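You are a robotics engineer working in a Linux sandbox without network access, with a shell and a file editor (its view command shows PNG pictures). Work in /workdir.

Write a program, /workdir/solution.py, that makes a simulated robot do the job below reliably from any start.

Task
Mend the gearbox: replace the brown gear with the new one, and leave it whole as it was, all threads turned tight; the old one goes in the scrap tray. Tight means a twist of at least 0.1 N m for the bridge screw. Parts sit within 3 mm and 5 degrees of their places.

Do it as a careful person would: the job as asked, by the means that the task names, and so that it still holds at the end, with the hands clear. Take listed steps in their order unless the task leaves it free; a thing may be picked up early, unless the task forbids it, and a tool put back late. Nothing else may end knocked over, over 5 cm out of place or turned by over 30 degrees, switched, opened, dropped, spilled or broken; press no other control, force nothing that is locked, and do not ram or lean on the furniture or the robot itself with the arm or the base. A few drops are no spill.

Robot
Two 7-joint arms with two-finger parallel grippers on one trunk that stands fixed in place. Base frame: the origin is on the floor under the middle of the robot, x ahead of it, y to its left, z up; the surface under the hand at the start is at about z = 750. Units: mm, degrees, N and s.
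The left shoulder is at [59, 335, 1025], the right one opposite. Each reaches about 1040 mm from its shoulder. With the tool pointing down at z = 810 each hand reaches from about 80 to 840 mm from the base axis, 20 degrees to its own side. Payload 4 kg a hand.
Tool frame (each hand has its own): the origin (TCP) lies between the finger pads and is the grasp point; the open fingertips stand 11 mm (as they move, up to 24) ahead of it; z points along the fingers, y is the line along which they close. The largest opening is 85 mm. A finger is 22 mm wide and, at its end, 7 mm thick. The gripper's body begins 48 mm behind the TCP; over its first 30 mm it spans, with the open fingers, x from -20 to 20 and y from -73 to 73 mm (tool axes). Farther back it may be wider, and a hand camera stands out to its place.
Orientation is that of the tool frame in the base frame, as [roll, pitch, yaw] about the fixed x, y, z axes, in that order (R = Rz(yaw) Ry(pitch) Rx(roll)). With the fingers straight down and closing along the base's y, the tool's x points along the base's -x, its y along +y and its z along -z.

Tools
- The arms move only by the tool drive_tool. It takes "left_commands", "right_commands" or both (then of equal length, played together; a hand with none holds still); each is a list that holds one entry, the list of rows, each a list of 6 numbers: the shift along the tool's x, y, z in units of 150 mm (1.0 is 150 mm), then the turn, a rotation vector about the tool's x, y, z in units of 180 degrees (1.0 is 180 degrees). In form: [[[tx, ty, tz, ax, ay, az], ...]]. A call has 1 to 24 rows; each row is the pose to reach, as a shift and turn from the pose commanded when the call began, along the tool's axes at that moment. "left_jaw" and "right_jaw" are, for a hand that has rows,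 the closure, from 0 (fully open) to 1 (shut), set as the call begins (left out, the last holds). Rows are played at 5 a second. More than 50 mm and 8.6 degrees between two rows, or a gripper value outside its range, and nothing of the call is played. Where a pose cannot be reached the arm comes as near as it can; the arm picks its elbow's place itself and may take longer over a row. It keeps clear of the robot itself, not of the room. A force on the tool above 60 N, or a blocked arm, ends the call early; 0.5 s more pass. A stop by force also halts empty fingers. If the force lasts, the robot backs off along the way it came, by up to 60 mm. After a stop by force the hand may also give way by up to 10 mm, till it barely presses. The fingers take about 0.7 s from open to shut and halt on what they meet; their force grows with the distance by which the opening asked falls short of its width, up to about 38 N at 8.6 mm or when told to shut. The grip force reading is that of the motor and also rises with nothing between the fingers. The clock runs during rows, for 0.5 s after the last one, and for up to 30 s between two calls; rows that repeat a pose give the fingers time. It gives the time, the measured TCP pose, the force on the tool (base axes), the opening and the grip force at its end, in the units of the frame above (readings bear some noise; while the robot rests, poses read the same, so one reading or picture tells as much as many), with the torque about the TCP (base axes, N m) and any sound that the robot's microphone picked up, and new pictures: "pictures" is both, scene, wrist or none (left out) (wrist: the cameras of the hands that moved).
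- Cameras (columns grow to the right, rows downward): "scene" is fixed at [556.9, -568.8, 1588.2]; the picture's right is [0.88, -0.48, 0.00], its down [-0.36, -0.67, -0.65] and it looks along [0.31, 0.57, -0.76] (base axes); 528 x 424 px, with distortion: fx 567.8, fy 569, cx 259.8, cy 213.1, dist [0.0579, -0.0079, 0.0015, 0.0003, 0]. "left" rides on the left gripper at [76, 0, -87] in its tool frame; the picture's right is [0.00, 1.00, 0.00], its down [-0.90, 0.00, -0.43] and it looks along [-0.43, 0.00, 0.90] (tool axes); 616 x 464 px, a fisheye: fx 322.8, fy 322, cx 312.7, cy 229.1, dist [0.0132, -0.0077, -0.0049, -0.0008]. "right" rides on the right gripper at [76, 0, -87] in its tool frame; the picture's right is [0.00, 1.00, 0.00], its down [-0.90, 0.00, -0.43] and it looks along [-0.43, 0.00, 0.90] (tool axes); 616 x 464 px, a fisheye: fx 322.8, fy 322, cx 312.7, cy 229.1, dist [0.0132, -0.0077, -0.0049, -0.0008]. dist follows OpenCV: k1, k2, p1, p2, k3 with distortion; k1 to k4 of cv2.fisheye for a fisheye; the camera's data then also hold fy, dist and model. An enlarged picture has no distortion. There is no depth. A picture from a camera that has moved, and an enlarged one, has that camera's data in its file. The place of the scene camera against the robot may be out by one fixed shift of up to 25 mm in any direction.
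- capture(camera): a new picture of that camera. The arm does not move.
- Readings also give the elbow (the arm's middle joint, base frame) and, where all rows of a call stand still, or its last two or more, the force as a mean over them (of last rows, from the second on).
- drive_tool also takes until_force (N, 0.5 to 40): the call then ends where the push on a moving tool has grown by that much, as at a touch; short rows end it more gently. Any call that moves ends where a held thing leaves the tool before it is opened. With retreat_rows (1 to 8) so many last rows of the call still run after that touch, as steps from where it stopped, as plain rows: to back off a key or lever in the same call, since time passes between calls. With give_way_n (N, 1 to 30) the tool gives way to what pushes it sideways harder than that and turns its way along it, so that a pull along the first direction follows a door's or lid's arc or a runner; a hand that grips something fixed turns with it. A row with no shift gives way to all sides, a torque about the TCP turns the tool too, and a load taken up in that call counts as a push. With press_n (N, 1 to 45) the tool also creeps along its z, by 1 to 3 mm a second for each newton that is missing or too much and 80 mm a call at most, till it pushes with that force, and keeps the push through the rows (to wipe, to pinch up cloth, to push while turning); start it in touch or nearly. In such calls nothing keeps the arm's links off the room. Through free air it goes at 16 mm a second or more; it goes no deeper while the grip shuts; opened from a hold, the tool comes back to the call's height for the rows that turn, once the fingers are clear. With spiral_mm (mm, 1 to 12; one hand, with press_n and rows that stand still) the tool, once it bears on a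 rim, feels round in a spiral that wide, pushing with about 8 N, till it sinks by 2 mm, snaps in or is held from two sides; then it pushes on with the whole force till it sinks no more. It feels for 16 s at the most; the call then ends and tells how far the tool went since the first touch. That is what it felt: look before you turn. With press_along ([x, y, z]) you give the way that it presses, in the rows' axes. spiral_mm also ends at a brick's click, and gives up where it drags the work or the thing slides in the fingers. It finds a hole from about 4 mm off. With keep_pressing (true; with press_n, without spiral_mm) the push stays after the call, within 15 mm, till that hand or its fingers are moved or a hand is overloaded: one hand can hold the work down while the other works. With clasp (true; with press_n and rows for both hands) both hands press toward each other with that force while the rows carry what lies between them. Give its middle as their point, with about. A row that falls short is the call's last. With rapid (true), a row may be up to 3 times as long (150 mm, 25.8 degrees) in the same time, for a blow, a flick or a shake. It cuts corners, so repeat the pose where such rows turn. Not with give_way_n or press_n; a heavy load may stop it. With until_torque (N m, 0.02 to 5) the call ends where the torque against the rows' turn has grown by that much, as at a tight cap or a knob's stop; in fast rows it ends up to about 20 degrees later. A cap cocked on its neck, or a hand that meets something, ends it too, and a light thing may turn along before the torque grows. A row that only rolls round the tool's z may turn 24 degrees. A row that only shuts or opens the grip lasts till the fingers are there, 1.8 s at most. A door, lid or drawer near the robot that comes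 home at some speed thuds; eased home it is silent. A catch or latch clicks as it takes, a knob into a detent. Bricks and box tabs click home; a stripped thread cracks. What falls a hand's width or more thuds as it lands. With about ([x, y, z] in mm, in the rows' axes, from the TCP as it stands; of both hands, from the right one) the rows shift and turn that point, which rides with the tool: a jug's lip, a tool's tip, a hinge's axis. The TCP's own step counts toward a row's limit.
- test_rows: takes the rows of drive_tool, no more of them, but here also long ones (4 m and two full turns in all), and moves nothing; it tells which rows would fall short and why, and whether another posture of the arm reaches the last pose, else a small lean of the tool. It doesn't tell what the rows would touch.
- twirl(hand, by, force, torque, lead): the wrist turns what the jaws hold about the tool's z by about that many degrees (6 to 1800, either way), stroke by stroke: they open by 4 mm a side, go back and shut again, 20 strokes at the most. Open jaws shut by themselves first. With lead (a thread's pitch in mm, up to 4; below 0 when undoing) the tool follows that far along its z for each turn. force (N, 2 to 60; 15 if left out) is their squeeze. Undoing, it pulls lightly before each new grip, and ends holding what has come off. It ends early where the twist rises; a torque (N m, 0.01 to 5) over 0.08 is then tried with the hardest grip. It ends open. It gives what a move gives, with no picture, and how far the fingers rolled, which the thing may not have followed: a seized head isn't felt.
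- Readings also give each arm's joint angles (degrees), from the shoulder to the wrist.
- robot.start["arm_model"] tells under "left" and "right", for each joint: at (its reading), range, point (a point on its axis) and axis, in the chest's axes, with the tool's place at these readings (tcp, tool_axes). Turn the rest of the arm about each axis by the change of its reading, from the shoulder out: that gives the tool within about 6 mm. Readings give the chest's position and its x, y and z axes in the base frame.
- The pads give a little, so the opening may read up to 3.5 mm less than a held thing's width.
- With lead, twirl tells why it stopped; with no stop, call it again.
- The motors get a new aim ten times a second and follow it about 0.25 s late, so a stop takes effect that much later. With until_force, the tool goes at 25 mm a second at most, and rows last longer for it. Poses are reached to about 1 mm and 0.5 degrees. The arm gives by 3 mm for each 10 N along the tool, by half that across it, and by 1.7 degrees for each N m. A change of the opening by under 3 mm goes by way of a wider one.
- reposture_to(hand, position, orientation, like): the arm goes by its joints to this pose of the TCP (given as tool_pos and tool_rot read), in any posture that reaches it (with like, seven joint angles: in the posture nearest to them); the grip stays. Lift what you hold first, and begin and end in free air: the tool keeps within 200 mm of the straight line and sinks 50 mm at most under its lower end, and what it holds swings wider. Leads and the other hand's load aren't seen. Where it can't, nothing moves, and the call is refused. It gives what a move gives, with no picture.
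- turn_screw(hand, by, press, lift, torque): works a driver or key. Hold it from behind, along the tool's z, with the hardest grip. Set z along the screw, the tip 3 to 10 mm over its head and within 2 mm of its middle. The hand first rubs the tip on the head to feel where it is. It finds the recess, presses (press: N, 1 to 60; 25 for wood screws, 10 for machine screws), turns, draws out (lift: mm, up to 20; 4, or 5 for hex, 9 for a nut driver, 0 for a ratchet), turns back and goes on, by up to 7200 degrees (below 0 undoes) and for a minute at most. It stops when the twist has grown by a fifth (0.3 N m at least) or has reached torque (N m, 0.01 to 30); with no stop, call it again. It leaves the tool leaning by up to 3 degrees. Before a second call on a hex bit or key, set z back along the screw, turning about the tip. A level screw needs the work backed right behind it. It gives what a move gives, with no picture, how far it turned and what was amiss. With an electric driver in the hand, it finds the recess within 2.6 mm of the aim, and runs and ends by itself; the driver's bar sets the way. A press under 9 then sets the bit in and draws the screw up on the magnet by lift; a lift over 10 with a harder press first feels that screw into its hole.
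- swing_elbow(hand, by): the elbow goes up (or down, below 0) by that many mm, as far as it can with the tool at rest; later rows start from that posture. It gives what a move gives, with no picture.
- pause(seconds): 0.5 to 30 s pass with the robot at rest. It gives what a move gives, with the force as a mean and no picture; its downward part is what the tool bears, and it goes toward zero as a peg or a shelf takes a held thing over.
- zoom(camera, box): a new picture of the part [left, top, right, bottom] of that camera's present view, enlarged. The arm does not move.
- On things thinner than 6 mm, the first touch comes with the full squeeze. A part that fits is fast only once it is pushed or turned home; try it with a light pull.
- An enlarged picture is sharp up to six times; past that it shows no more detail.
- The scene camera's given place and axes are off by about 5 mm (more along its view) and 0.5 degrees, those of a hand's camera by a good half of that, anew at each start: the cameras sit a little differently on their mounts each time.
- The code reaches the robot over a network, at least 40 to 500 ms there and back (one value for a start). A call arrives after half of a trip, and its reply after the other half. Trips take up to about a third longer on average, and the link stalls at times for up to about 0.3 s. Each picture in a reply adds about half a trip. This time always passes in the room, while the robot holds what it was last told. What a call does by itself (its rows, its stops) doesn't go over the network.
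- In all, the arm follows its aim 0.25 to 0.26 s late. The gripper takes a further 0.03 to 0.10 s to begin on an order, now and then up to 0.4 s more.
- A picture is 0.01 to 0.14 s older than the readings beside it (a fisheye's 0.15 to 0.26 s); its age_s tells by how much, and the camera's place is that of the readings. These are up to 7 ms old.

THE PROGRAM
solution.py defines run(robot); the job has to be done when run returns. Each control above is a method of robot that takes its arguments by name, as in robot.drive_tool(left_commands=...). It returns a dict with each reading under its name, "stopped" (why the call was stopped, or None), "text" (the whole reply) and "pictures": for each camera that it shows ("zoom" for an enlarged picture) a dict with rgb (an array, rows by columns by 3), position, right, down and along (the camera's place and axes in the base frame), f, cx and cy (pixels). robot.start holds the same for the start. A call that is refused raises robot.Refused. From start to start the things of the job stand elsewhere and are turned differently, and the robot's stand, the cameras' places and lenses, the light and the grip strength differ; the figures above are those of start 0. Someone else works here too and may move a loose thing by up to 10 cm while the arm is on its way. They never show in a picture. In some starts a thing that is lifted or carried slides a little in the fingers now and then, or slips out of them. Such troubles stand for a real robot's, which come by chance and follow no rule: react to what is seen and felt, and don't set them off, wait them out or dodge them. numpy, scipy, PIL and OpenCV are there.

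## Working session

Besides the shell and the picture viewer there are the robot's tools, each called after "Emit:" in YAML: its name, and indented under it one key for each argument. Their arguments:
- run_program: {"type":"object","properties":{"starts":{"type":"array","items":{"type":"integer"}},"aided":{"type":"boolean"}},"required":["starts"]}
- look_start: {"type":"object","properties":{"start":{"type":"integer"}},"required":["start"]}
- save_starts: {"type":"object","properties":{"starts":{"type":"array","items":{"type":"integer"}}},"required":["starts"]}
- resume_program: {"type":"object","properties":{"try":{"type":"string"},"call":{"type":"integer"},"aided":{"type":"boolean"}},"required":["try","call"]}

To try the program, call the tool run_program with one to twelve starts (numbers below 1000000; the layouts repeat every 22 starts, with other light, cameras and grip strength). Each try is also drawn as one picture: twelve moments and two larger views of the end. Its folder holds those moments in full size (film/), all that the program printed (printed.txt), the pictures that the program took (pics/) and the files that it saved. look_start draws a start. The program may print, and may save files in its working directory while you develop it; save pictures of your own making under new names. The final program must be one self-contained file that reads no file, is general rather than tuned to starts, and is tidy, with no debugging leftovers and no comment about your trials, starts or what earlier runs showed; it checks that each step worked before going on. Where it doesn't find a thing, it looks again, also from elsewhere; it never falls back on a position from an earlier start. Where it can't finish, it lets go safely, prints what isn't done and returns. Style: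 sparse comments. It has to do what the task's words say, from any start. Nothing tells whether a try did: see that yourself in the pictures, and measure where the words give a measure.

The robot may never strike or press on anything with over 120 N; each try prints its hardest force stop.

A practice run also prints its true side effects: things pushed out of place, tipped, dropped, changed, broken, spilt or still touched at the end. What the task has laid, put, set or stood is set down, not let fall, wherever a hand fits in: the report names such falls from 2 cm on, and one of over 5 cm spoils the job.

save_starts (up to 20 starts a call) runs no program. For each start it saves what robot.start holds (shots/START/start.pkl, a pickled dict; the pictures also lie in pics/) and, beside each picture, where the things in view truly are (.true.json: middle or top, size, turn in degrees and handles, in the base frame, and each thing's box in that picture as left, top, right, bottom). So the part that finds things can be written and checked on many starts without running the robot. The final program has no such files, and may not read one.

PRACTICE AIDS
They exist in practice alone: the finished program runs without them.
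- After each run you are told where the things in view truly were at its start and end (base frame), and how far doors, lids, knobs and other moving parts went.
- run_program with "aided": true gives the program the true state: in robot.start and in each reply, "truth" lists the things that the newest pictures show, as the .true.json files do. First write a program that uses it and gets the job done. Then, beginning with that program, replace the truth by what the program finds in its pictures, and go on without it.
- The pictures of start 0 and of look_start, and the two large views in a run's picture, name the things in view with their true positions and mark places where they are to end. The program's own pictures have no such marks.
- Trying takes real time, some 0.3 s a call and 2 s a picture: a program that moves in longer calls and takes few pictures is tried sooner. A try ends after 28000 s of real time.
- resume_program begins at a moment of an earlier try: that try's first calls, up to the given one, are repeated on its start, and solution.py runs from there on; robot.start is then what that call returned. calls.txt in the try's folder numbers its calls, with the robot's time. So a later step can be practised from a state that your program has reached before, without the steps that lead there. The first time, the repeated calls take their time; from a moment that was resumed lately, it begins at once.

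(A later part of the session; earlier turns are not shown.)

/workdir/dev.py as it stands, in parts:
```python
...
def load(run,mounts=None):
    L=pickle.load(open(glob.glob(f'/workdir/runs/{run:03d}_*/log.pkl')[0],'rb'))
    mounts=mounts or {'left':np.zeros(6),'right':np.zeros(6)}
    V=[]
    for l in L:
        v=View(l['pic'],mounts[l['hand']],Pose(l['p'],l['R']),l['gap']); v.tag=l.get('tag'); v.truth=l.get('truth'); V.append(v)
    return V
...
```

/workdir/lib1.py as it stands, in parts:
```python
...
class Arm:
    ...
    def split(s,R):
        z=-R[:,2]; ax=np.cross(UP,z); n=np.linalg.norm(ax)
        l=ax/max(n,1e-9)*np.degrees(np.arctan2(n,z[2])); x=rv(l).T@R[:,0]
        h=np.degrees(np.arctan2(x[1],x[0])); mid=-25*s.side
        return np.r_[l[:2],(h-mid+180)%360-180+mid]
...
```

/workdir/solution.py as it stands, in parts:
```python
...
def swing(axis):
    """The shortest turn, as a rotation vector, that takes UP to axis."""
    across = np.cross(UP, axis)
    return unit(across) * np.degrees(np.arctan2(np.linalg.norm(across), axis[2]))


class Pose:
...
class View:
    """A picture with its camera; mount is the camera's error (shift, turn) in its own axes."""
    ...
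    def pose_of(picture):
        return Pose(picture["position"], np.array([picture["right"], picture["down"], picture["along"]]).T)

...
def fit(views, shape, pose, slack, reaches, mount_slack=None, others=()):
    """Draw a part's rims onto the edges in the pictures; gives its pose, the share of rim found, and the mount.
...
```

Emit:
run_program:
  starts: [143,144,145,146,147,148,149,150,151,152,153,154]

```text
start 143: the program ran to its end; ended at 796 s after 279 calls; force stops 0; side effects: none; picture: runs/048_start143/film.png
truly, at the start (base frame, mm): new gear middle [694.0, -123.0, 769.0], turned -54.0 degrees; blue output gear middle [596.0, -6.0, 832.0], turned 3.0 degrees; red bearing bridge middle [596.0, 28.0, 852.0], turned -90.0 degrees; bridge screw middle [596.0, 100.0, 844.0], turned -90.0 degrees; bridge screw middle [596.0, -44.0, 844.0], turned -90.0 degrees; brown gear middle [596.0, 32.0, 827.0], turned 84.0 degrees; drive scrap top [590.0, 292.0, 762.0], turned -90.0 degrees; scrap tray middle [590.0, 292.0, 770.0], turned -90.0 degrees; yellow cross screwdriver middle [522.0, -160.0, 773.0], turned -90.0 degrees; gearbox frame middle [596.0, 28.0, 803.0], turned -90.0 degrees; repair board middle [570.0, 30.0, 759.0], turned -90.0 degrees; thumb nut middle [750.0, 410.0, 764.0], turned -63.0 degrees; clamp plate middle [750.0, 410.0, 762.0], turned -63.0 degrees
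truly, at the end (base frame, mm): new gear middle [595.0, 33.0, 827.0], turned -19.0 degrees; blue output gear middle [595.0, -5.0, 832.0], turned 9.0 degrees; red bearing bridge middle [595.0, 29.0, 852.0], turned -90.0 degrees; bridge screw middle [596.0, 101.0, 844.0], turned -95.0 degrees; bridge screw middle [595.0, -43.0, 844.0], turned -105.0 degrees; brown gear middle [590.0, 293.0, 777.0], turned 130.0 degrees; drive scrap top [590.0, 292.0, 762.0], turned -90.0 degrees; scrap tray middle [590.0, 292.0, 770.0], turned -90.0 degrees; thumb nut middle [750.0, 410.0, 764.0], turned -63.0 degrees; clamp plate middle [750.0, 410.0, 762.0], turned -63.0 degrees; yellow cross screwdriver middle [522.0, -160.0, 773.0], turned -90.0 degrees; short printed finger link middle [775.0, 555.0, 754.0], turned -114.0 degrees; toothed pulley middle [825.0, 455.0, 758.0], turned -90.0 degrees; tight bore of the green idler wheel middle [750.0, -210.0, 758.0], slid to 0.0 (shut 0.0, open 5.0); green idler wheel middle [750.0, -210.0, 756.0], turned -90.0 degrees
truly, parts that move: tight bore of the green idler wheel slides from 0 (shut) to 5 (open) mm: 0 at the start, 0 to 0 on the way, 0 at the end; parts scale tare button slides from 0 (shut) to 2 (open) mm: -0 at the start, -0 to -0 on the way, -0 at the end
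The gearbox is mended.

start 144: the program ran to its end; ended at 834 s after 331 calls; force stops 0; side effects: none; picture: runs/048_start144/film.png
truly, at the start (base frame, mm): new gear middle [657.0, -220.0, 773.0], turned 36.0 degrees; blue output gear middle [596.0, -6.0, 832.0], turned 3.0 degrees; red bearing bridge middle [596.0, 28.0, 852.0], turned -90.0 degrees; bridge screw middle [596.0, 100.0, 844.0], turned -90.0 degrees; bridge screw middle [596.0, -44.0, 844.0], turned -90.0 degrees; brown gear middle [596.0, 32.0, 827.0], turned 84.0 degrees; drive scrap top [590.0, 292.0, 762.0], turned -90.0 degrees; scrap tray middle [590.0, 292.0, 770.0], turned -90.0 degrees; yellow cross screwdriver middle [522.0, -160.0, 773.0], turned -90.0 degrees; gearbox frame middle [596.0, 28.0, 803.0], turned -90.0 degrees; repair board middle [570.0, 30.0, 759.0], turned -90.0 degrees; parts tray middle [775.0, 215.0, 760.0], turned -90.0 degrees; thumb nut middle [750.0, 410.0, 764.0], turned -63.0 degrees; clamp plate middle [750.0, 410.0, 762.0], turned -63.0 degrees
truly, at the end (base frame, mm): new gear middle [597.0, 32.0, 827.0], turned 71.0 degrees; blue output gear middle [596.0, -6.0, 832.0], turned 9.0 degrees; red bearing bridge middle [597.0, 28.0, 852.0], turned -90.0 degrees; bridge screw middle [597.0, 100.0, 844.0], turned -102.0 degrees; bridge screw middle [597.0, -44.0, 844.0], turned -102.0 degrees; brown gear middle [586.0, 291.0, 777.0], turned 130.0 degrees; drive scrap top [591.0, 292.0, 762.0], turned -90.0 degrees; scrap tray middle [591.0, 292.0, 770.0], turned -90.0 degrees; thumb nut middle [750.0, 410.0, 764.0], turned -63.0 degrees; clamp plate middle [750.0, 410.0, 762.0], turned -63.0 degrees; yellow cross screwdriver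 middle [522.0, -160.0, 773.0], turned -90.0 degrees; short printed finger link middle [775.0, 555.0, 754.0], turned -114.0 degrees; tight bore of the green idler wheel middle [750.0, -210.0, 758.0], slid to 0.0 (shut 0.0, open 5.0); green idler wheel middle [750.0, -210.0, 756.0], turned -90.0 degrees
truly, parts that move: parts scale tare button slides from 0 (shut) to 2 (open) mm: -0 at the start, -0 to -0 on the way, -0 at the end; tight bore of the green idler wheel slides from 0 (shut) to 5 (open) mm: 0 at the start, 0 to 0 on the way, 0 at the end
The gearbox is mended.

start 145: the program ran to its end; ended at 741 s after 275 calls; force stops 0; side effects: none; picture: runs/048_start145/film.png
truly, at the start (base frame, mm): new gear middle [749.0, -319.0, 769.0], turned -136.0 degrees; blue output gear middle [646.0, -156.0, 832.0], turned 3.0 degrees; red bearing bridge middle [646.0, -122.0, 852.0], turned -90.0 degrees; bridge screw middle [646.0, -50.0, 844.0], turned -90.0 degrees; bridge screw middle [646.0, -194.0, 844.0], turned -90.0 degrees; brown gear middle [646.0, -118.0, 827.0], turned 84.0 degrees; drive scrap top [640.0, 142.0, 762.0], turned -90.0 degrees; scrap tray middle [640.0, 142.0, 770.0], turned -90.0 degrees; yellow cross screwdriver middle [572.0, -310.0, 773.0], turned -90.0 degrees; gearbox frame middle [646.0, -122.0, 803.0], turned -90.0 degrees; repair board middle [620.0, -120.0, 759.0], turned -90.0 degrees; thumb nut middle [800.0, 260.0, 764.0], turned -63.0 degrees; clamp plate middle [800.0, 260.0, 762.0], turned -63.0 degrees; parts tray middle [825.0, 65.0, 760.0], turned -90.0 degrees; parts scale tare button middle [789.0, -215.0, 769.0], slid to -0.0 (shut 0.0, open 2.0); ball bearing middle [785.0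, -300.0, 753.0], turned -90.0 degrees
truly, at the end (base frame, mm): new gear middle [645.0, -117.0, 827.0], turned -84.0 degrees; blue output gear middle [645.0, -155.0, 832.0], turned 11.0 degrees; red bearing bridge middle [646.0, -121.0, 852.0], turned -90.0 degrees; bridge screw middle [646.0, -49.0, 844.0], turned -90.0 degrees; bridge screw middle [646.0, -193.0, 844.0], turned -89.0 degrees; brown gear middle [639.0, 142.0, 777.0], turned 121.0 degrees; drive scrap top [640.0, 142.0, 762.0], turned -90.0 degrees; yellow cross screwdriver middle [572.0, -310.0, 773.0], turned -90.0 degrees; tight bore of the green idler wheel middle [800.0, -360.0, 758.0], slid to 0.0 (shut 0.0, open 5.0); green idler wheel middle [800.0, -360.0, 756.0], turned -90.0 degrees; scrap tray middle [640.0, 142.0, 770.0], turned -90.0 degrees; ball bearing middle [785.0, -300.0, 753.0], turned -90.0 degrees; gearbox frame middle [646.0, -121.0, 803.0], turned -90.0 degrees; repair board middle [620.0, -120.0, 759.0], turned -90.0 degrees; short printed finger link middle [825.0, 405.0, 754.0], turned -114.0 degrees
truly, parts that move: parts scale tare button slides from 0 (shut) to 2 (open) mm: -0 at the start, -0 to -0 on the way, -0 at the end; tight bore of the green idler wheel slides from 0 (shut) to 5 (open) mm: 0 at the start, 0 to 0 on the way, 0 at the end
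The gearbox is mended.

start 146: the program ran to its end; ended at 806 s after 277 calls; force stops 0; side effects: none; picture: runs/048_start146/film.png
truly, at the start (base frame, mm): new gear middle [738.0, -77.0, 770.0], turned -162.0 degrees; blue output gear middle [646.0, -106.0, 832.0], turned 3.0 degrees; red bearing bridge middle [646.0, -72.0, 852.0], turned -90.0 degrees; bridge screw middle [646.0, 0.0, 844.0], turned -90.0 degrees; bridge screw middle [646.0, -144.0, 844.0], turned -90.0 degrees; brown gear middle [646.0, -68.0, 827.0], turned 84.0 degrees; drive scrap top [640.0, 192.0, 762.0], turned -90.0 degrees; yellow cross screwdriver middle [572.0, -260.0, 773.0], turned -90.0 degrees; scrap tray middle [640.0, 192.0, 770.0], turned -90.0 degrees; gearbox frame middle [646.0, -72.0, 803.0], turned -90.0 degrees; repair board middle [620.0, -70.0, 759.0], turned -90.0 degrees; ball bearing middle [785.0, -250.0, 753.0], turned -90.0 degrees; tight bore of the green idler wheel middle [800.0, -310.0, 758.0], slid to 0.0 (shut 0.0, open 5.0); parts scale tare button middle [789.0, -165.0, 769.0], slid to -0.0 (shut 0.0, open 2.0); green idler wheel middle [800.0, -310.0, 756.0], turned -90.0 degrees
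truly, at the end (base frame, mm): new gear middle [645.0, -68.0, 827.0], turned -109.0 degrees; blue output gear middle [645.0, -106.0, 832.0], turned 23.0 degrees; red bearing bridge middle [645.0, -72.0, 852.0], turned -90.0 degrees; bridge screw middle [646.0, 0.0, 844.0], turned -75.0 degrees; bridge screw middle [645.0, -144.0, 844.0], turned -130.0 degrees; brown gear middle [640.0, 191.0, 777.0], turned 120.0 degrees; drive scrap top [640.0, 192.0, 762.0], turned -90.0 degrees; yellow cross screwdriver middle [572.0, -260.0, 773.0], turned -90.0 degrees; scrap tray middle [640.0, 192.0, 770.0], turned -90.0 degrees; thumb nut middle [800.0, 310.0, 764.0], turned -63.0 degrees; tight bore of the green idler wheel middle [800.0, -310.0, 758.0], slid to 0.0 (shut 0.0, open 5.0); clamp plate middle [800.0, 310.0, 762.0], turned -63.0 degrees; green idler wheel middle [800.0, -310.0, 756.0], turned -90.0 degrees; ball bearing middle [785.0, -250.0, 753.0], turned -90.0 degrees
truly, parts that move: tight bore of the green idler wheel slides from 0 (shut) to 5 (open) mm: 0 at the start, 0 to 0 on the way, 0 at the end; parts scale tare button slides from 0 (shut) to 2 (open) mm: -0 at the start, -0 to -0 on the way, -0 at the end
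The gearbox is mended.

start 147: the program ran to its end; ended at 741 s after 278 calls; force stops 0; side effects: none; picture: runs/048_start147/film.png
truly, at the start (base frame, mm): new gear middle [707.0, -267.0, 773.0], turned 25.0 degrees; blue output gear middle [646.0, -56.0, 832.0], turned 3.0 degrees; red bearing bridge middle [646.0, -22.0, 852.0], turned -90.0 degrees; bridge screw middle [646.0, 50.0, 844.0], turned -90.0 degrees; bridge screw middle [646.0, -94.0, 844.0], turned -90.0 degrees; brown gear middle [646.0, -18.0, 827.0], turned 84.0 degrees; drive scrap top [640.0, 242.0, 762.0], turned -90.0 degrees; yellow cross screwdriver middle [572.0, -210.0, 773.0], turned -90.0 degrees; scrap tray middle [640.0, 242.0, 770.0], turned -90.0 degrees; gearbox frame middle [646.0, -22.0, 803.0], turned -90.0 degrees
truly, at the end (base frame, mm): new gear middle [646.0, -17.0, 827.0], turned 83.0 degrees; blue output gear middle [645.0, -55.0, 832.0], turned 3.0 degrees; red bearing bridge middle [646.0, -21.0, 852.0], turned -90.0 degrees; bridge screw middle [646.0, 50.0, 844.0], turned -78.0 degrees; bridge screw middle [646.0, -94.0, 844.0], turned -79.0 degrees; brown gear middle [640.0, 241.0, 777.0], turned 130.0 degrees; drive scrap top [640.0, 242.0, 762.0], turned -90.0 degrees; yellow cross screwdriver middle [572.0, -210.0, 773.0], turned -90.0 degrees; scrap tray middle [640.0, 242.0, 770.0], turned -90.0 degrees; thumb nut middle [800.0, 360.0, 764.0], turned -63.0 degrees; clamp plate middle [800.0, 360.0, 762.0], turned -63.0 degrees; short printed finger link middle [825.0, 505.0, 754.0], turned -114.0 degrees
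truly, parts that move: parts scale tare button slides from 0 (shut) to 2 (open) mm: -0 at the start, -0 to -0 on the way, -0 at the end; tight bore of the green idler wheel slides from 0 (shut) to 5 (open) mm: 0 at the start, 0 to 0 on the way, 0 at the end
The gearbox is mended.

start 148: the program ran to its end; ended at 1077 s after 386 calls; force stops 0; side effects: none; picture: runs/048_start148/film.png
truly, at the start (base frame, mm): new gear middle [808.0, -220.0, 765.0], turned 139.0 degrees; blue output gear middle [696.0, -106.0, 832.0], turned 3.0 degrees; red bearing bridge middle [696.0, -72.0, 852.0], turned -90.0 degrees; bridge screw middle [696.0, 0.0, 844.0], turned -90.0 degrees; bridge screw middle [696.0, -144.0, 844.0], turned -90.0 degrees; brown gear middle [696.0, -68.0, 827.0], turned 84.0 degrees; drive scrap top [690.0, 192.0, 762.0], turned -90.0 degrees; yellow cross screwdriver middle [622.0, -260.0, 773.0], turned -90.0 degrees; scrap tray middle [690.0, 192.0, 770.0], turned -90.0 degrees; gearbox frame middle [696.0, -72.0, 803.0], turned -90.0 degrees; repair board middle [670.0, -70.0, 759.0], turned -90.0 degrees
truly, at the end (base frame, mm): new gear middle [697.0, -67.0, 827.0], turned -161.0 degrees; blue output gear middle [697.0, -105.0, 832.0], turned 5.0 degrees; red bearing bridge middle [697.0, -71.0, 852.0], turned -90.0 degrees; bridge screw middle [697.0, 1.0, 844.0], turned -177.0 degrees; bridge screw middle [697.0, -143.0, 844.0], turned -110.0 degrees; brown gear middle [690.0, 192.0, 777.0], turned 120.0 degrees; drive scrap top [691.0, 192.0, 762.0], turned -90.0 degrees; yellow cross screwdriver middle [623.0, -260.0, 773.0], turned -90.0 degrees; scrap tray middle [691.0, 192.0, 770.0], turned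 -90.0 degrees
truly, parts that move: parts scale tare button slides from 0 (shut) to 2 (open) mm: -0 at the start, -0 to -0 on the way, -0 at the end; tight bore of the green idler wheel slides from 0 (shut) to 5 (open) mm: 0 at the start, 0 to 0 on the way, 0 at the end
Could not lay the bridge aside: the bridge is held down
The gearbox is mended.

start 149: the program ran to its end; ended at 780 s after 277 calls; force stops 0; side effects: none; picture: runs/048_start149/film.png
truly, at the start (base frame, mm): new gear middle [744.0, -274.0, 773.0], turned 32.0 degrees; blue output gear middle [696.0, -156.0, 832.0], turned 3.0 degrees; red bearing bridge middle [696.0, -122.0, 852.0], turned -90.0 degrees; bridge screw middle [696.0, -50.0, 844.0], turned -90.0 degrees; bridge screw middle [696.0, -194.0, 844.0], turned -90.0 degrees; brown gear middle [696.0, -118.0, 827.0], turned 84.0 degrees; drive scrap top [690.0, 142.0, 762.0], turned -90.0 degrees; yellow cross screwdriver middle [622.0, -310.0, 773.0], turned -90.0 degrees; scrap tray middle [690.0, 142.0, 770.0], turned -90.0 degrees; gearbox frame middle [696.0, -122.0, 803.0], turned -90.0 degrees; repair board middle [670.0, -120.0, 759.0], turned -90.0 degrees
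truly, at the end (base frame, mm): new gear middle [695.0, -118.0, 827.0], turned 71.0 degrees; blue output gear middle [695.0, -156.0, 832.0], turned -5.0 degrees; red bearing bridge middle [695.0, -122.0, 852.0], turned -90.0 degrees; bridge screw middle [696.0, -50.0, 844.0], turned -75.0 degrees; bridge screw middle [695.0, -194.0, 844.0], turned -46.0 degrees; brown gear middle [688.0, 140.0, 777.0], turned 120.0 degrees; drive scrap top [690.0, 142.0, 762.0], turned -90.0 degrees; yellow cross screwdriver middle [622.0, -310.0, 773.0], turned -90.0 degrees; scrap tray middle [690.0, 142.0, 770.0], turned -90.0 degrees
truly, parts that move: parts scale tare button slides from 0 (shut) to 2 (open) mm: -0 at the start, -0 to -0 on the way, -0 at the end; tight bore of the green idler wheel slides from 0 (shut) to 5 (open) mm: 0 at the start, 0 to 0 on the way, 0 at the end
The gearbox is mended.

start 150: the program ran to its end; ended at 875 s after 303 calls; force stops 0; side effects: none; picture: runs/048_start150/film.png
truly, at the start (base frame, mm): new gear middle [748.0, -346.0, 769.0], turned -115.0 degrees; blue output gear middle [646.0, -106.0, 832.0], turned 3.0 degrees; red bearing bridge middle [646.0, -72.0, 852.0], turned -90.0 degrees; bridge screw middle [646.0, 0.0, 844.0], turned -90.0 degrees; bridge screw middle [646.0, -144.0, 844.0], turned -90.0 degrees; brown gear middle [646.0, -68.0, 827.0], turned 84.0 degrees; drive scrap top [640.0, 192.0, 762.0], turned -90.0 degrees; yellow cross screwdriver middle [572.0, -260.0, 773.0], turned -90.0 degrees; gearbox frame middle [646.0, -72.0, 803.0], turned -90.0 degrees; repair board middle [620.0, -70.0, 759.0], turned -90.0 degrees; scrap tray middle [640.0, 192.0, 770.0], turned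 -90.0 degrees; parts scale tare button middle [789.0, -165.0, 769.0], slid to -0.0 (shut 0.0, open 2.0); ball bearing middle [785.0, -250.0, 753.0], turned -90.0 degrees; tight bore of the green idler wheel middle [800.0, -310.0, 758.0], slid to 0.0 (shut 0.0, open 5.0); green idler wheel middle [800.0, -310.0, 756.0], turned -90.0 degrees
truly, at the end (base frame, mm): new gear middle [646.0, -68.0, 827.0], turned -45.0 degrees; blue output gear middle [646.0, -106.0, 832.0], turned 20.0 degrees; red bearing bridge middle [646.0, -72.0, 852.0], turned -90.0 degrees; bridge screw middle [647.0, 0.0, 844.0], turned -89.0 degrees; bridge screw middle [646.0, -144.0, 844.0], turned -89.0 degrees; brown gear middle [640.0, 192.0, 777.0], turned 120.0 degrees; drive scrap top [641.0, 192.0, 762.0], turned -90.0 degrees; yellow cross screwdriver middle [572.0, -260.0, 773.0], turned -90.0 degrees; scrap tray middle [641.0, 192.0, 770.0], turned -90.0 degrees; thumb nut middle [800.0, 310.0, 764.0], turned -63.0 degrees; tight bore of the green idler wheel middle [800.0, -310.0, 758.0], slid to 0.0 (shut 0.0, open 5.0); green idler wheel middle [800.0, -310.0, 756.0], turned -90.0 degrees; clamp plate middle [800.0, 310.0, 762.0], turned -63.0 degrees; short printed finger link middle [825.0, 455.0, 754.0], turned -114.0 degrees; ball bearing middle [785.0, -250.0, 753.0], turned -90.0 degrees
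truly, parts that move: parts scale tare button slides from 0 (shut) to 2 (open) mm: -0 at the start, -0 to -0 on the way, -0 at the end; tight bore of the green idler wheel slides from 0 (shut) to 5 (open) mm: 0 at the start, 0 to 0 on the way, 0 at the end; press ram slides from 0 (shut) to 34 (open) mm: 0 at the start, 0 to 0 on the way, 0 at the end
The gearbox is mended.

start 151: the program ran to its end; ended at 888 s after 306 calls; force stops 0; side effects: none; picture: runs/048_start151/film.png
truly, at the start (base frame, mm): new gear middle [726.0, -305.0, 772.0], turned 95.0 degrees; blue output gear middle [646.0, -56.0, 832.0], turned 3.0 degrees; red bearing bridge middle [646.0, -22.0, 852.0], turned -90.0 degrees; bridge screw middle [646.0, 50.0, 844.0], turned -90.0 degrees; bridge screw middle [646.0, -94.0, 844.0], turned -90.0 degrees; brown gear middle [646.0, -18.0, 827.0], turned 84.0 degrees; drive scrap top [640.0, 242.0, 762.0], turned -90.0 degrees; yellow cross screwdriver middle [572.0, -210.0, 773.0], turned -90.0 degrees; scrap tray middle [640.0, 242.0, 770.0], turned -90.0 degrees; gearbox frame middle [646.0, -22.0, 803.0], turned -90.0 degrees; repair board middle [620.0, -20.0, 759.0], turned -90.0 degrees
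truly, at the end (base frame, mm): new gear middle [647.0, -17.0, 827.0], turned 161.0 degrees; blue output gear middle [647.0, -55.0, 832.0], turned -4.0 degrees; red bearing bridge middle [647.0, -21.0, 852.0], turned -90.0 degrees; bridge screw middle [647.0, 50.0, 844.0], turned -77.0 degrees; bridge screw middle [647.0, -94.0, 844.0], turned -104.0 degrees; brown gear middle [639.0, 241.0, 777.0], turned 130.0 degrees; drive scrap top [640.0, 242.0, 762.0], turned -90.0 degrees; scrap tray middle [640.0, 242.0, 770.0], turned -90.0 degrees; yellow cross screwdriver middle [573.0, -210.0, 773.0], turned -90.0 degrees; thumb nut middle [800.0, 360.0, 764.0], turned -63.0 degrees; clamp plate middle [800.0, 360.0, 762.0], turned -63.0 degrees
truly, parts that move: parts scale tare button slides from 0 (shut) to 2 (open) mm: -0 at the start, -0 to -0 on the way, -0 at the end; tight bore of the green idler wheel slides from 0 (shut) to 5 (open) mm: 0 at the start, 0 to 0 on the way, 0 at the end; press ram slides from 0 (shut) to 34 (open) mm: 0 at the start, 0 to 0 on the way, 0 at the end
The gearbox is mended.

start 152: the program ran to its end; ended at 893 s after 329 calls; force stops 0; side effects: none; picture: runs/048_start152/film.png
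truly, at the start (base frame, mm): new gear middle [686.0, -336.0, 773.0], turned 0.0 degrees; blue output gear middle [696.0, -156.0, 832.0], turned 3.0 degrees; red bearing bridge middle [696.0, -122.0, 852.0], turned -90.0 degrees; bridge screw middle [696.0, -50.0, 844.0], turned -90.0 degrees; bridge screw middle [696.0, -194.0, 844.0], turned -90.0 degrees; brown gear middle [696.0, -118.0, 827.0], turned 84.0 degrees; drive scrap top [690.0, 142.0, 762.0], turned -90.0 degrees; yellow cross screwdriver middle [622.0, -310.0, 773.0], turned -90.0 degrees; green idler wheel middle [850.0, -360.0, 756.0], turned -90.0 degrees; ball bearing middle [835.0, -300.0, 753.0], turned -90.0 degrees; gearbox frame middle [696.0, -122.0, 803.0], turned -90.0 degrees; repair board middle [670.0, -120.0, 759.0], turned -90.0 degrees; parts scale tare button middle [839.0, -215.0, 769.0], slid to -0.0 (shut 0.0, open 2.0); scrap tray middle [690.0, 142.0, 770.0], turned -90.0 degrees
truly, at the end (base frame, mm): new gear middle [697.0, -117.0, 827.0], turned 84.0 degrees; blue output gear middle [697.0, -155.0, 832.0], turned -11.0 degrees; red bearing bridge middle [697.0, -121.0, 852.0], turned -90.0 degrees; bridge screw middle [697.0, -49.0, 844.0], turned -83.0 degrees; bridge screw middle [697.0, -193.0, 844.0], turned -75.0 degrees; brown gear middle [690.0, 141.0, 777.0], turned 120.0 degrees; drive scrap top [691.0, 142.0, 762.0], turned -90.0 degrees; yellow cross screwdriver middle [623.0, -310.0, 773.0], turned -90.0 degrees; scrap tray middle [691.0, 142.0, 770.0], turned -90.0 degrees
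truly, parts that move: parts scale tare button slides from 0 (shut) to 2 (open) mm: -0 at the start, -0 to -0 on the way, -0 at the end; tight bore of the green idler wheel slides from 0 (shut) to 5 (open) mm: 0 at the start, 0 to 0 on the way, 0 at the end
The gearbox is mended.

start 153: the program ran to its end; ended at 838 s after 341 calls; force stops 0; side effects: none; picture: runs/048_start153/film.png
truly, at the start (base frame, mm): new gear middle [643.0, -154.0, 773.0], turned -161.0 degrees; blue output gear middle [596.0, 44.0, 832.0], turned 3.0 degrees; red bearing bridge middle [596.0, 78.0, 852.0], turned -90.0 degrees; bridge screw middle [596.0, 150.0, 844.0], turned -90.0 degrees; bridge screw middle [596.0, 6.0, 844.0], turned -90.0 degrees; brown gear middle [596.0, 82.0, 827.0], turned 84.0 degrees; drive scrap top [590.0, 342.0, 762.0], turned -90.0 degrees; yellow cross screwdriver middle [522.0, -110.0, 773.0], turned -90.0 degrees; scrap tray middle [590.0, 342.0, 770.0], turned -90.0 degrees; gearbox frame middle [596.0, 78.0, 803.0], turned -90.0 degrees; repair board middle [570.0, 80.0, 759.0], turned -90.0 degrees; parts tray middle [775.0, 265.0, 760.0], turned -90.0 degrees
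truly, at the end (base frame, mm): new gear middle [598.0, 81.0, 827.0], turned -97.0 degrees; blue output gear middle [598.0, 43.0, 832.0], turned -11.0 degrees; red bearing bridge middle [598.0, 77.0, 852.0], turned -90.0 degrees; bridge screw middle [598.0, 149.0, 844.0], turned -93.0 degrees; bridge screw middle [598.0, 5.0, 844.0], turned -82.0 degrees; brown gear middle [591.0, 341.0, 777.0], turned 140.0 degrees; drive scrap top [592.0, 341.0, 762.0], turned -90.0 degrees; scrap tray middle [592.0, 341.0, 770.0], turned -90.0 degrees; thumb nut middle [750.0, 460.0, 764.0], turned -63.0 degrees; clamp plate middle [750.0, 460.0, 762.0], turned -63.0 degrees; yellow cross screwdriver middle [524.0, -111.0, 773.0], turned -90.0 degrees; short printed finger link middle [775.0, 605.0, 754.0], turned -114.0 degrees; parts tray middle [775.0, 265.0, 760.0], turned -90.0 degrees; toothed pulley middle [825.0, 505.0, 758.0], turned -90.0 degrees; gearbox frame middle [598.0, 77.0, 803.0], turned -90.0 degrees
truly, parts that move: parts scale tare button slides from 0 (shut) to 2 (open) mm: -0 at the start, -0 to -0 on the way, -0 at the end; tight bore of the green idler wheel slides from 0 (shut) to 5 (open) mm: 0 at the start, 0 to 0 on the way, 0 at the end
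The gearbox is mended.

start 154: the program ran to its end; ended at 794 s after 307 calls; force stops 0; side effects: none; picture: runs/048_start154/film.png
truly, at the start (base frame, mm): new gear middle [728.0, -194.0, 772.0], turned 78.0 degrees; blue output gear middle [646.0, -56.0, 832.0], turned 3.0 degrees; red bearing bridge middle [646.0, -22.0, 852.0], turned -90.0 degrees; bridge screw middle [646.0, 50.0, 844.0], turned -90.0 degrees; bridge screw middle [646.0, -94.0, 844.0], turned -90.0 degrees; brown gear middle [646.0, -18.0, 827.0], turned 84.0 degrees; drive scrap top [640.0, 242.0, 762.0], turned -90.0 degrees; scrap tray middle [640.0, 242.0, 770.0], turned -90.0 degrees; gearbox frame middle [646.0, -22.0, 803.0], turned -90.0 degrees; repair board middle [620.0, -20.0, 759.0], turned -90.0 degrees; yellow cross screwdriver middle [572.0, -210.0, 773.0], turned -90.0 degrees; parts tray middle [825.0, 165.0, 760.0], turned -90.0 degrees; thumb nut middle [800.0, 360.0, 764.0], turned -63.0 degrees; clamp plate middle [800.0, 360.0, 762.0], turned -63.0 degrees
truly, at the end (base frame, mm): new gear middle [646.0, -18.0, 827.0], turned 135.0 degrees; blue output gear middle [646.0, -56.0, 832.0], turned 7.0 degrees; red bearing bridge middle [646.0, -22.0, 852.0], turned -91.0 degrees; bridge screw middle [646.0, 50.0, 844.0], turned -74.0 degrees; bridge screw middle [646.0, -94.0, 844.0], turned -83.0 degrees; brown gear middle [640.0, 241.0, 777.0], turned 130.0 degrees; drive scrap top [640.0, 242.0, 762.0], turned -90.0 degrees; yellow cross screwdriver middle [572.0, -210.0, 773.0], turned -90.0 degrees; scrap tray middle [640.0, 242.0, 770.0], turned -90.0 degrees; thumb nut middle [800.0, 360.0, 764.0], turned -63.0 degrees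; clamp plate middle [800.0, 360.0, 762.0], turned -63.0 degrees; short printed finger link middle [825.0, 505.0, 754.0], turned -114.0 degrees
truly, parts that move: parts scale tare button slides from 0 (shut) to 2 (open) mm: -0 at the start, -0 to -0 on the way, -0 at the end; tight bore of the green idler wheel slides from 0 (shut) to 5 (open) mm: 0 at the start, 0 to 0 on the way, 0 at the end
Could not tighten the second screw: the fingers did not come down beside the screw
The gearbox is mended.
```

```bash
cd /workdir; cmp solution.py runs/048_start148/solution.py && echo "solution.py is the build that ran"; for s in 148 154; do echo == $s; cat runs/048_start$s/printed.txt; ls runs/048_start$s runs/048_start$s/pics | tr '\n' ' ' | cut -c1-1500; echo; done; head -3 runs/048_start148/calls.txt; grep -c . runs/048_start148/calls.txt; grep -l "Not done" runs/048_start*/printed.txt
```

```text
solution.py is the build that ran
== 148
Could not lay the bridge aside: the bridge is held down
The gearbox is mended.
runs/048_start148: calls.txt film film.png pics printed.txt solution.py  runs/048_start148/pics: 000_left.json 000_left.png 000_right.json 000_right.png 000_scene.json 000_scene.png 008_right.json 008_right.png 011_zoom.json 011_zoom.png 013_zoom.json 013_zoom.png 016_zoom.json 016_zoom.png 018_zoom.json 018_zoom.png 061_zoom.json 061_zoom.png 103_zoom.json 103_zoom.png 106_zoom.json 106_zoom.png 108_zoom.json 108_zoom.png 110_zoom.json 110_zoom.png 112_zoom.json 112_zoom.png 118_zoom.json 118_zoom.png 126_zoom.json 126_zoom.png 128_zoom.json 128_zoom.png 130_zoom.json 130_zoom.png 132_zoom.json 132_zoom.png 136_zoom.json 136_zoom.png 152_zoom.json 152_zoom.png 170_zoom.json 170_zoom.png 175_zoom.json 175_zoom.png 183_zoom.json 183_zoom.png 186_zoom.json 186_zoom.png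 188_zoom.json 188_zoom.png 202_zoom.json 202_zoom.png 206_zoom.json 206_zoom.png 214_zoom.json 214_zoom.png 224_zoom.json 224_zoom.png 225_zoom.json 225_zoom.png 228_zoom.json 228_zoom.png 230_zoom.json 230_zoom.png 231_zoom.json 231_zoom.png 234_zoom.json 234_zoom.png 244_zoom.json 244_zoom.png 256_zoom.json 256_zoom.png 259_zoom.json 259_zoom.png 261_zoom.json 261_zoom.png 262_zoom.json 262_zoom.png 265_zoom.json 265_zoom.png 275_zoom.json 275_zoom.png 283_zoom.json 283_zoom.png 286_zoom.json 286_zoom.png 294_zoom.json 294_zoom.png 301_zoom.json 301_zoom.png 304_zoom.json 304_zoom.png 372_zoom.json 372_zoom.png 439_zoom.json 439_zoom.png 

== 154
Could not tighten the second screw: the fingers did not come down beside the screw
The gearbox is mended.
runs/048_start154: calls.txt film film.png pics printed.txt solution.py  runs/048_start154/pics: 000_left.json 000_left.png 000_right.json 000_right.png 000_scene.json 000_scene.png 008_right.json 008_right.png 011_zoom.json 011_zoom.png 013_zoom.json 013_zoom.png 016_zoom.json 016_zoom.png 018_zoom.json 018_zoom.png 063_zoom.json 063_zoom.png 065_zoom.json 065_zoom.png 067_zoom.json 067_zoom.png 070_zoom.json 070_zoom.png 105_zoom.json 105_zoom.png 107_zoom.json 107_zoom.png 113_zoom.json 113_zoom.png 121_zoom.json 121_zoom.png 124_zoom.json 124_zoom.png 126_zoom.json 126_zoom.png 140_zoom.json 140_zoom.png 144_zoom.json 144_zoom.png 153_zoom.json 153_zoom.png 162_zoom.json 162_zoom.png 163_zoom.json 163_zoom.png 167_zoom.json 167_zoom.png 169_zoom.json 169_zoom.png 170_zoom.json 170_zoom.png 173_zoom.json 173_zoom.png 183_zoom.json 183_zoom.png 191_zoom.json 191_zoom.png 195_zoom.json 195_zoom.png 197_zoom.json 197_zoom.png 198_zoom.json 198_zoom.png 201_zoom.json 201_zoom.png 211_zoom.json 211_zoom.png 219_zoom.json 219_zoom.png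 222_zoom.json 222_zoom.png 230_zoom.json 230_zoom.png 238_zoom.json 238_zoom.png 240_zoom.json 240_zoom.png 310_zoom.json 310_zoom.png 318_zoom.json 318_zoom.png 356_zoom.json 356_zoom.png 

1 5.5 s drive_tool
2 6.7 s drive_tool
3 12.2 s drive_tool
386
```

View /workdir/runs/048_start148/film.png

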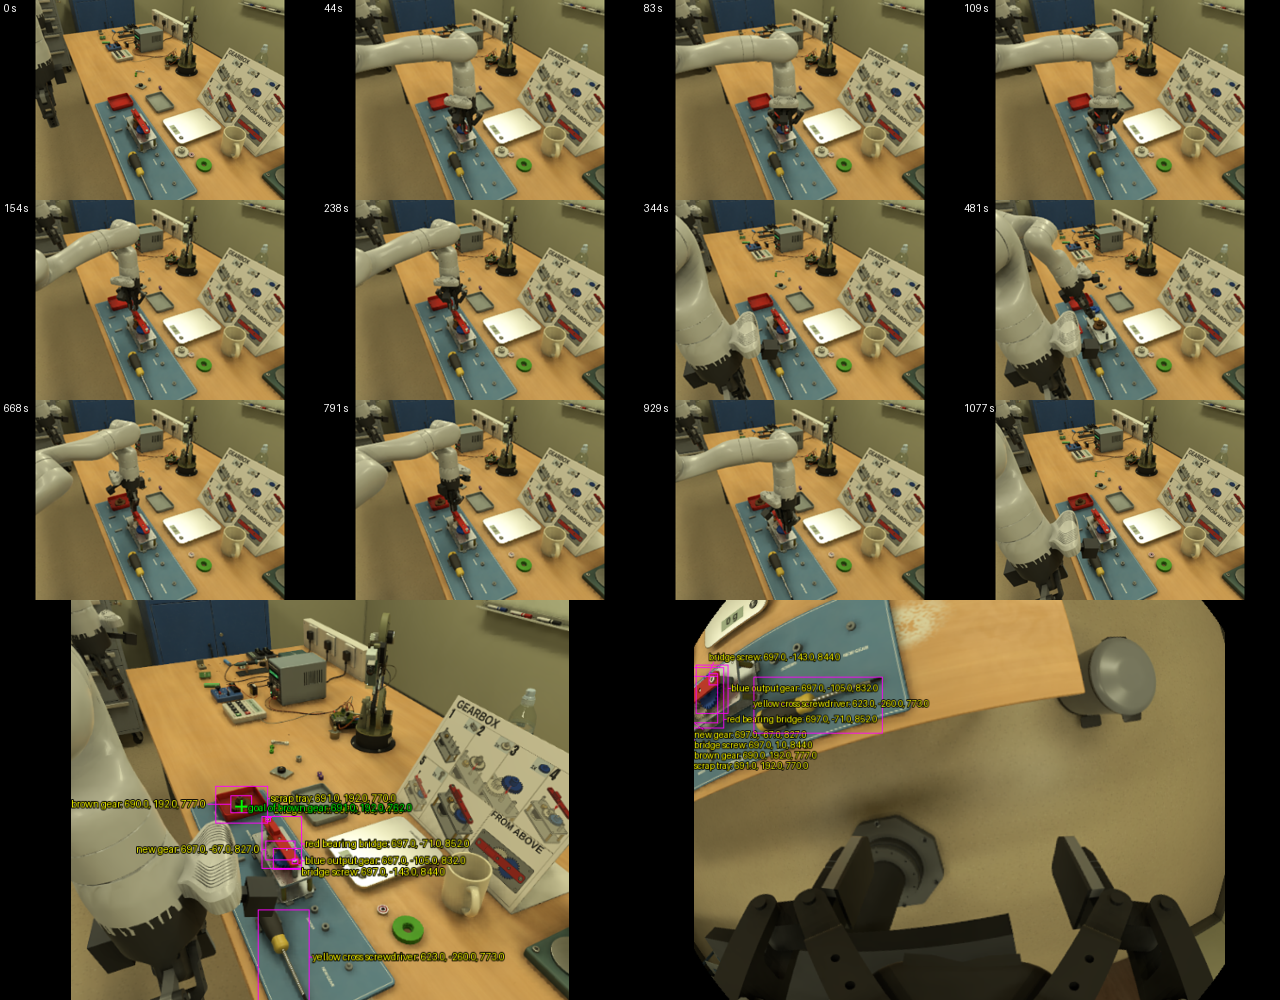

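```bash
cd /workdir; python - <<'P'
from PIL import Image, ImageDraw
import glob
def tile(paths, cols, size, out):
    rows=-(-len(paths)//cols); im=Image.new('RGB',(cols*size,rows*size))
    for i,p in enumerate(paths):
        t=Image.open(p).convert('RGB').resize((size,size)); ImageDraw.Draw(t).text((4,4),p.split('/')[1][4:]+' '+p.split('/')[-1][:3],fill=(255,255,0)); im.paste(t,(i%cols*size,i//cols*size))
    im.save(out)
a='runs/048_start148/pics/'; b='runs/048_start154/pics/'
tile([a+'112_zoom.png',a+'118_zoom.png',a+'175_zoom.png',b+'310_zoom.png',b+'318_zoom.png',b+'356_zoom.png'],3,420,'v/retries_048.png')
tile([sorted(glob.glob(d+'/pics/*_zoom.png'))[-1] for d in sorted(glob.glob('runs/048_start*'))],4,340,'v/ends_048.png')
P
```

```text
(no output)
```

View /workdir/v/retries_048.png

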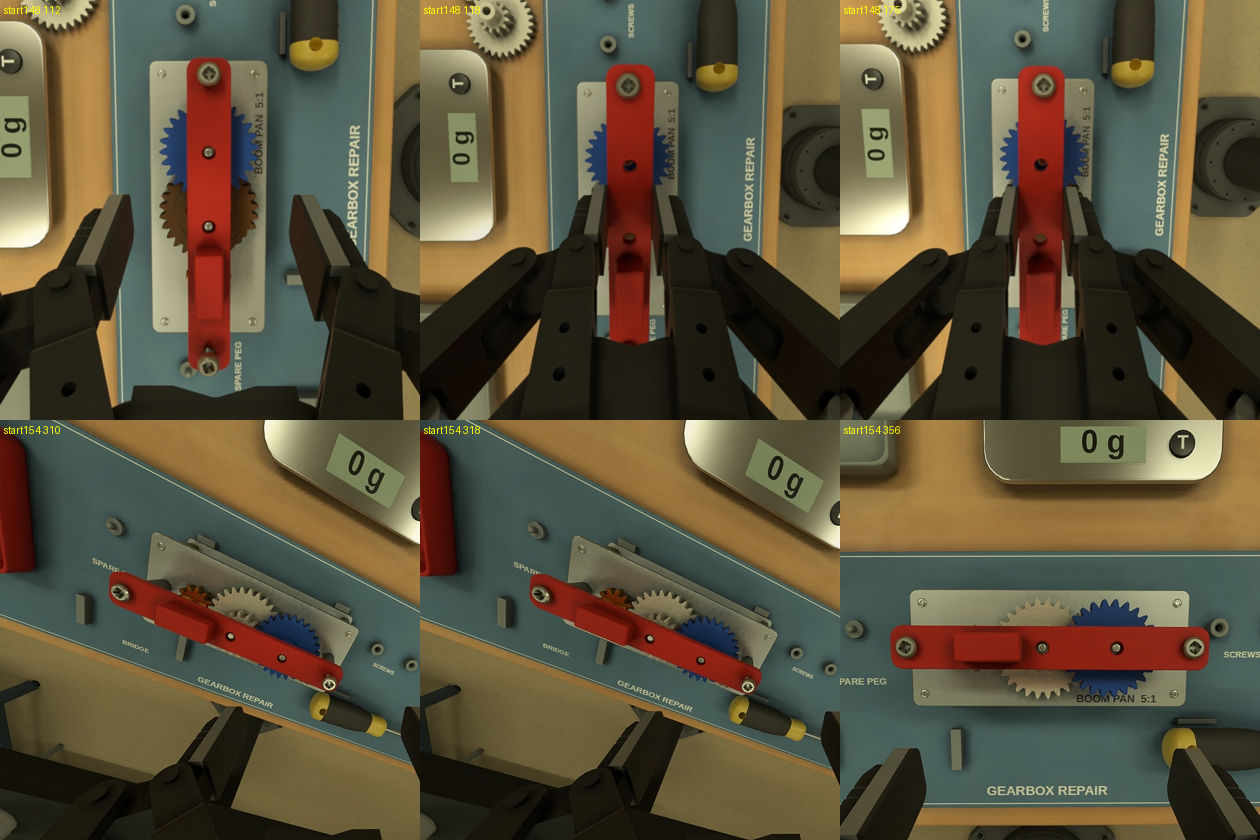

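View /workdir/v/ends_048.png

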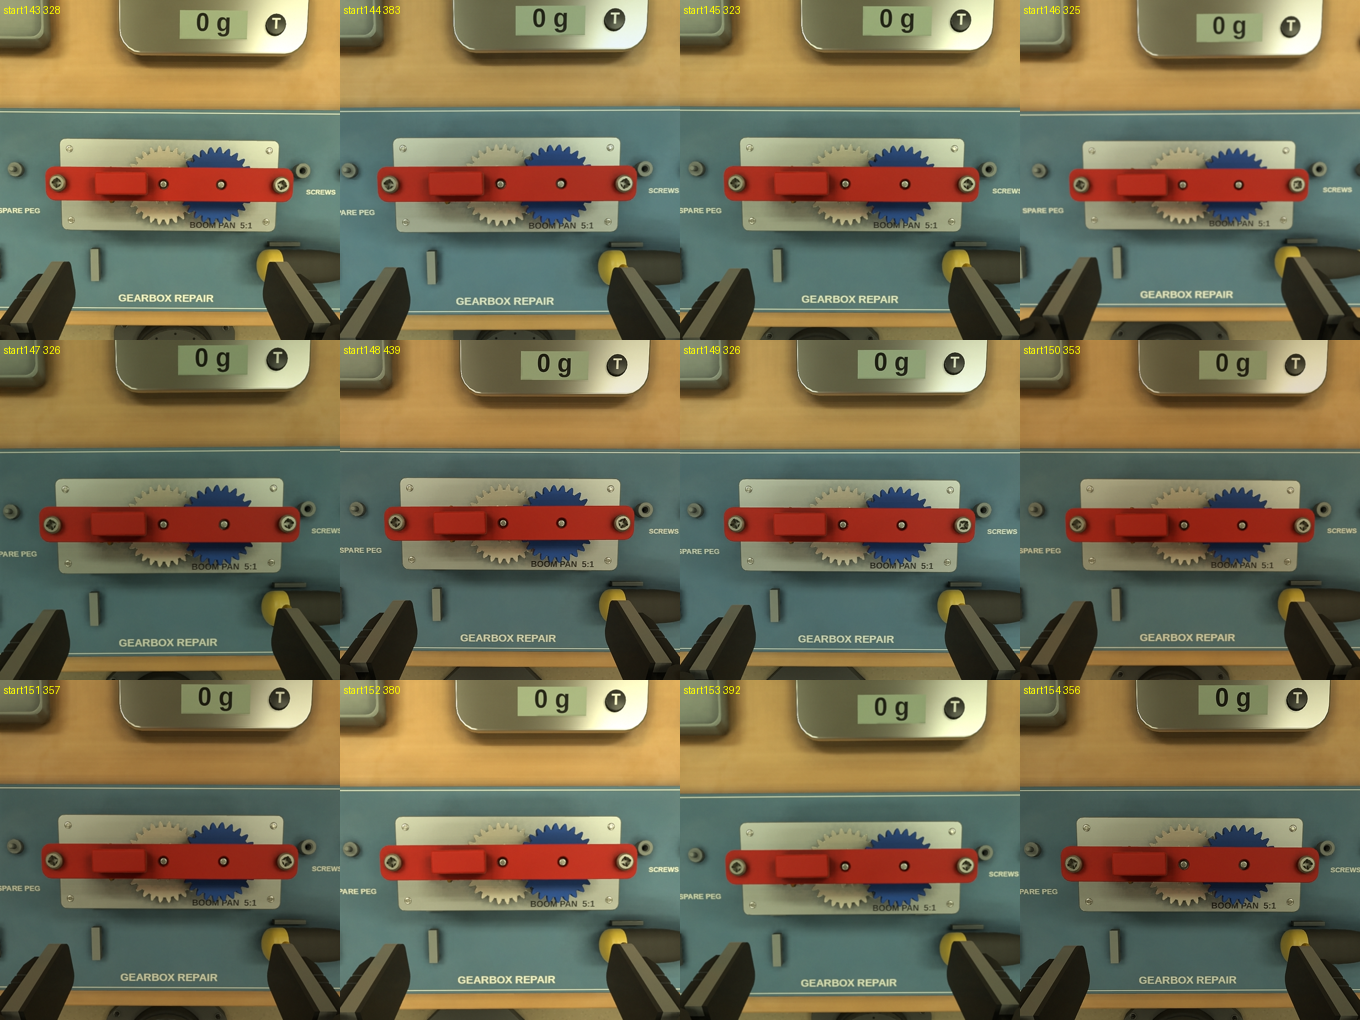

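```bash
cd /workdir; cat runs/048_start148/pics/118_zoom.json | tr -d ' \n' | cut -c1-500; echo; python - <<'P'
import json, numpy as np
from PIL import Image
import solution as S
for n in (112,118,175):
    p=f'runs/048_start148/pics/{n}_zoom'; d=json.load(open(p+'.json')); d['rgb']=np.array(Image.open(p+'.png').convert('RGB'))
    d.setdefault('f', d.get('fx'))
    told=S.View.pose_of(d); v=S.View(d,told,np.zeros(6))
    best=max((S.fit([v],S.BRIDGE,S.Pose((696,-72,z)),(6,6,6,4,0.05,2),(8,)+S.COARSE)[:2] for z in ((849,) if n==112 else (862,866,870))),key=lambda r:r[1])
    print(n,best[0].p.round(1),'tilt',S.swing(best[0].R[:,2])[:2].round(1),'share',round(best[1],2))
P
grep -c "The gearbox is mended" runs/048_start*/printed.txt | cut -d: -f2 | tr '\n' ' '; cmp solution.py runs/048_start154/solution.py && echo same
```

```text
{"position":[695.1,-119.4,992.5],"right":[-1.0,0.0057,-0.0009],"down":[0.0056,0.9971,0.0752],"along":[0.0014,0.0752,-0.9971],"f":383.5,"cx":302.6,"cy":224.1,"age_s":0.217}

112 [694.5 -69.5 846.1] tilt [ 0.3 -0. ] share 0.91
118 [694.  -69.7 863.1] tilt [-7.7  0. ] share 0.74
175 [696.7 -70.5 865.3] tilt [ 0.2 -0. ] share 0.72
1 1 1 1 1 1 1 1 1 1 1 1 same
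```

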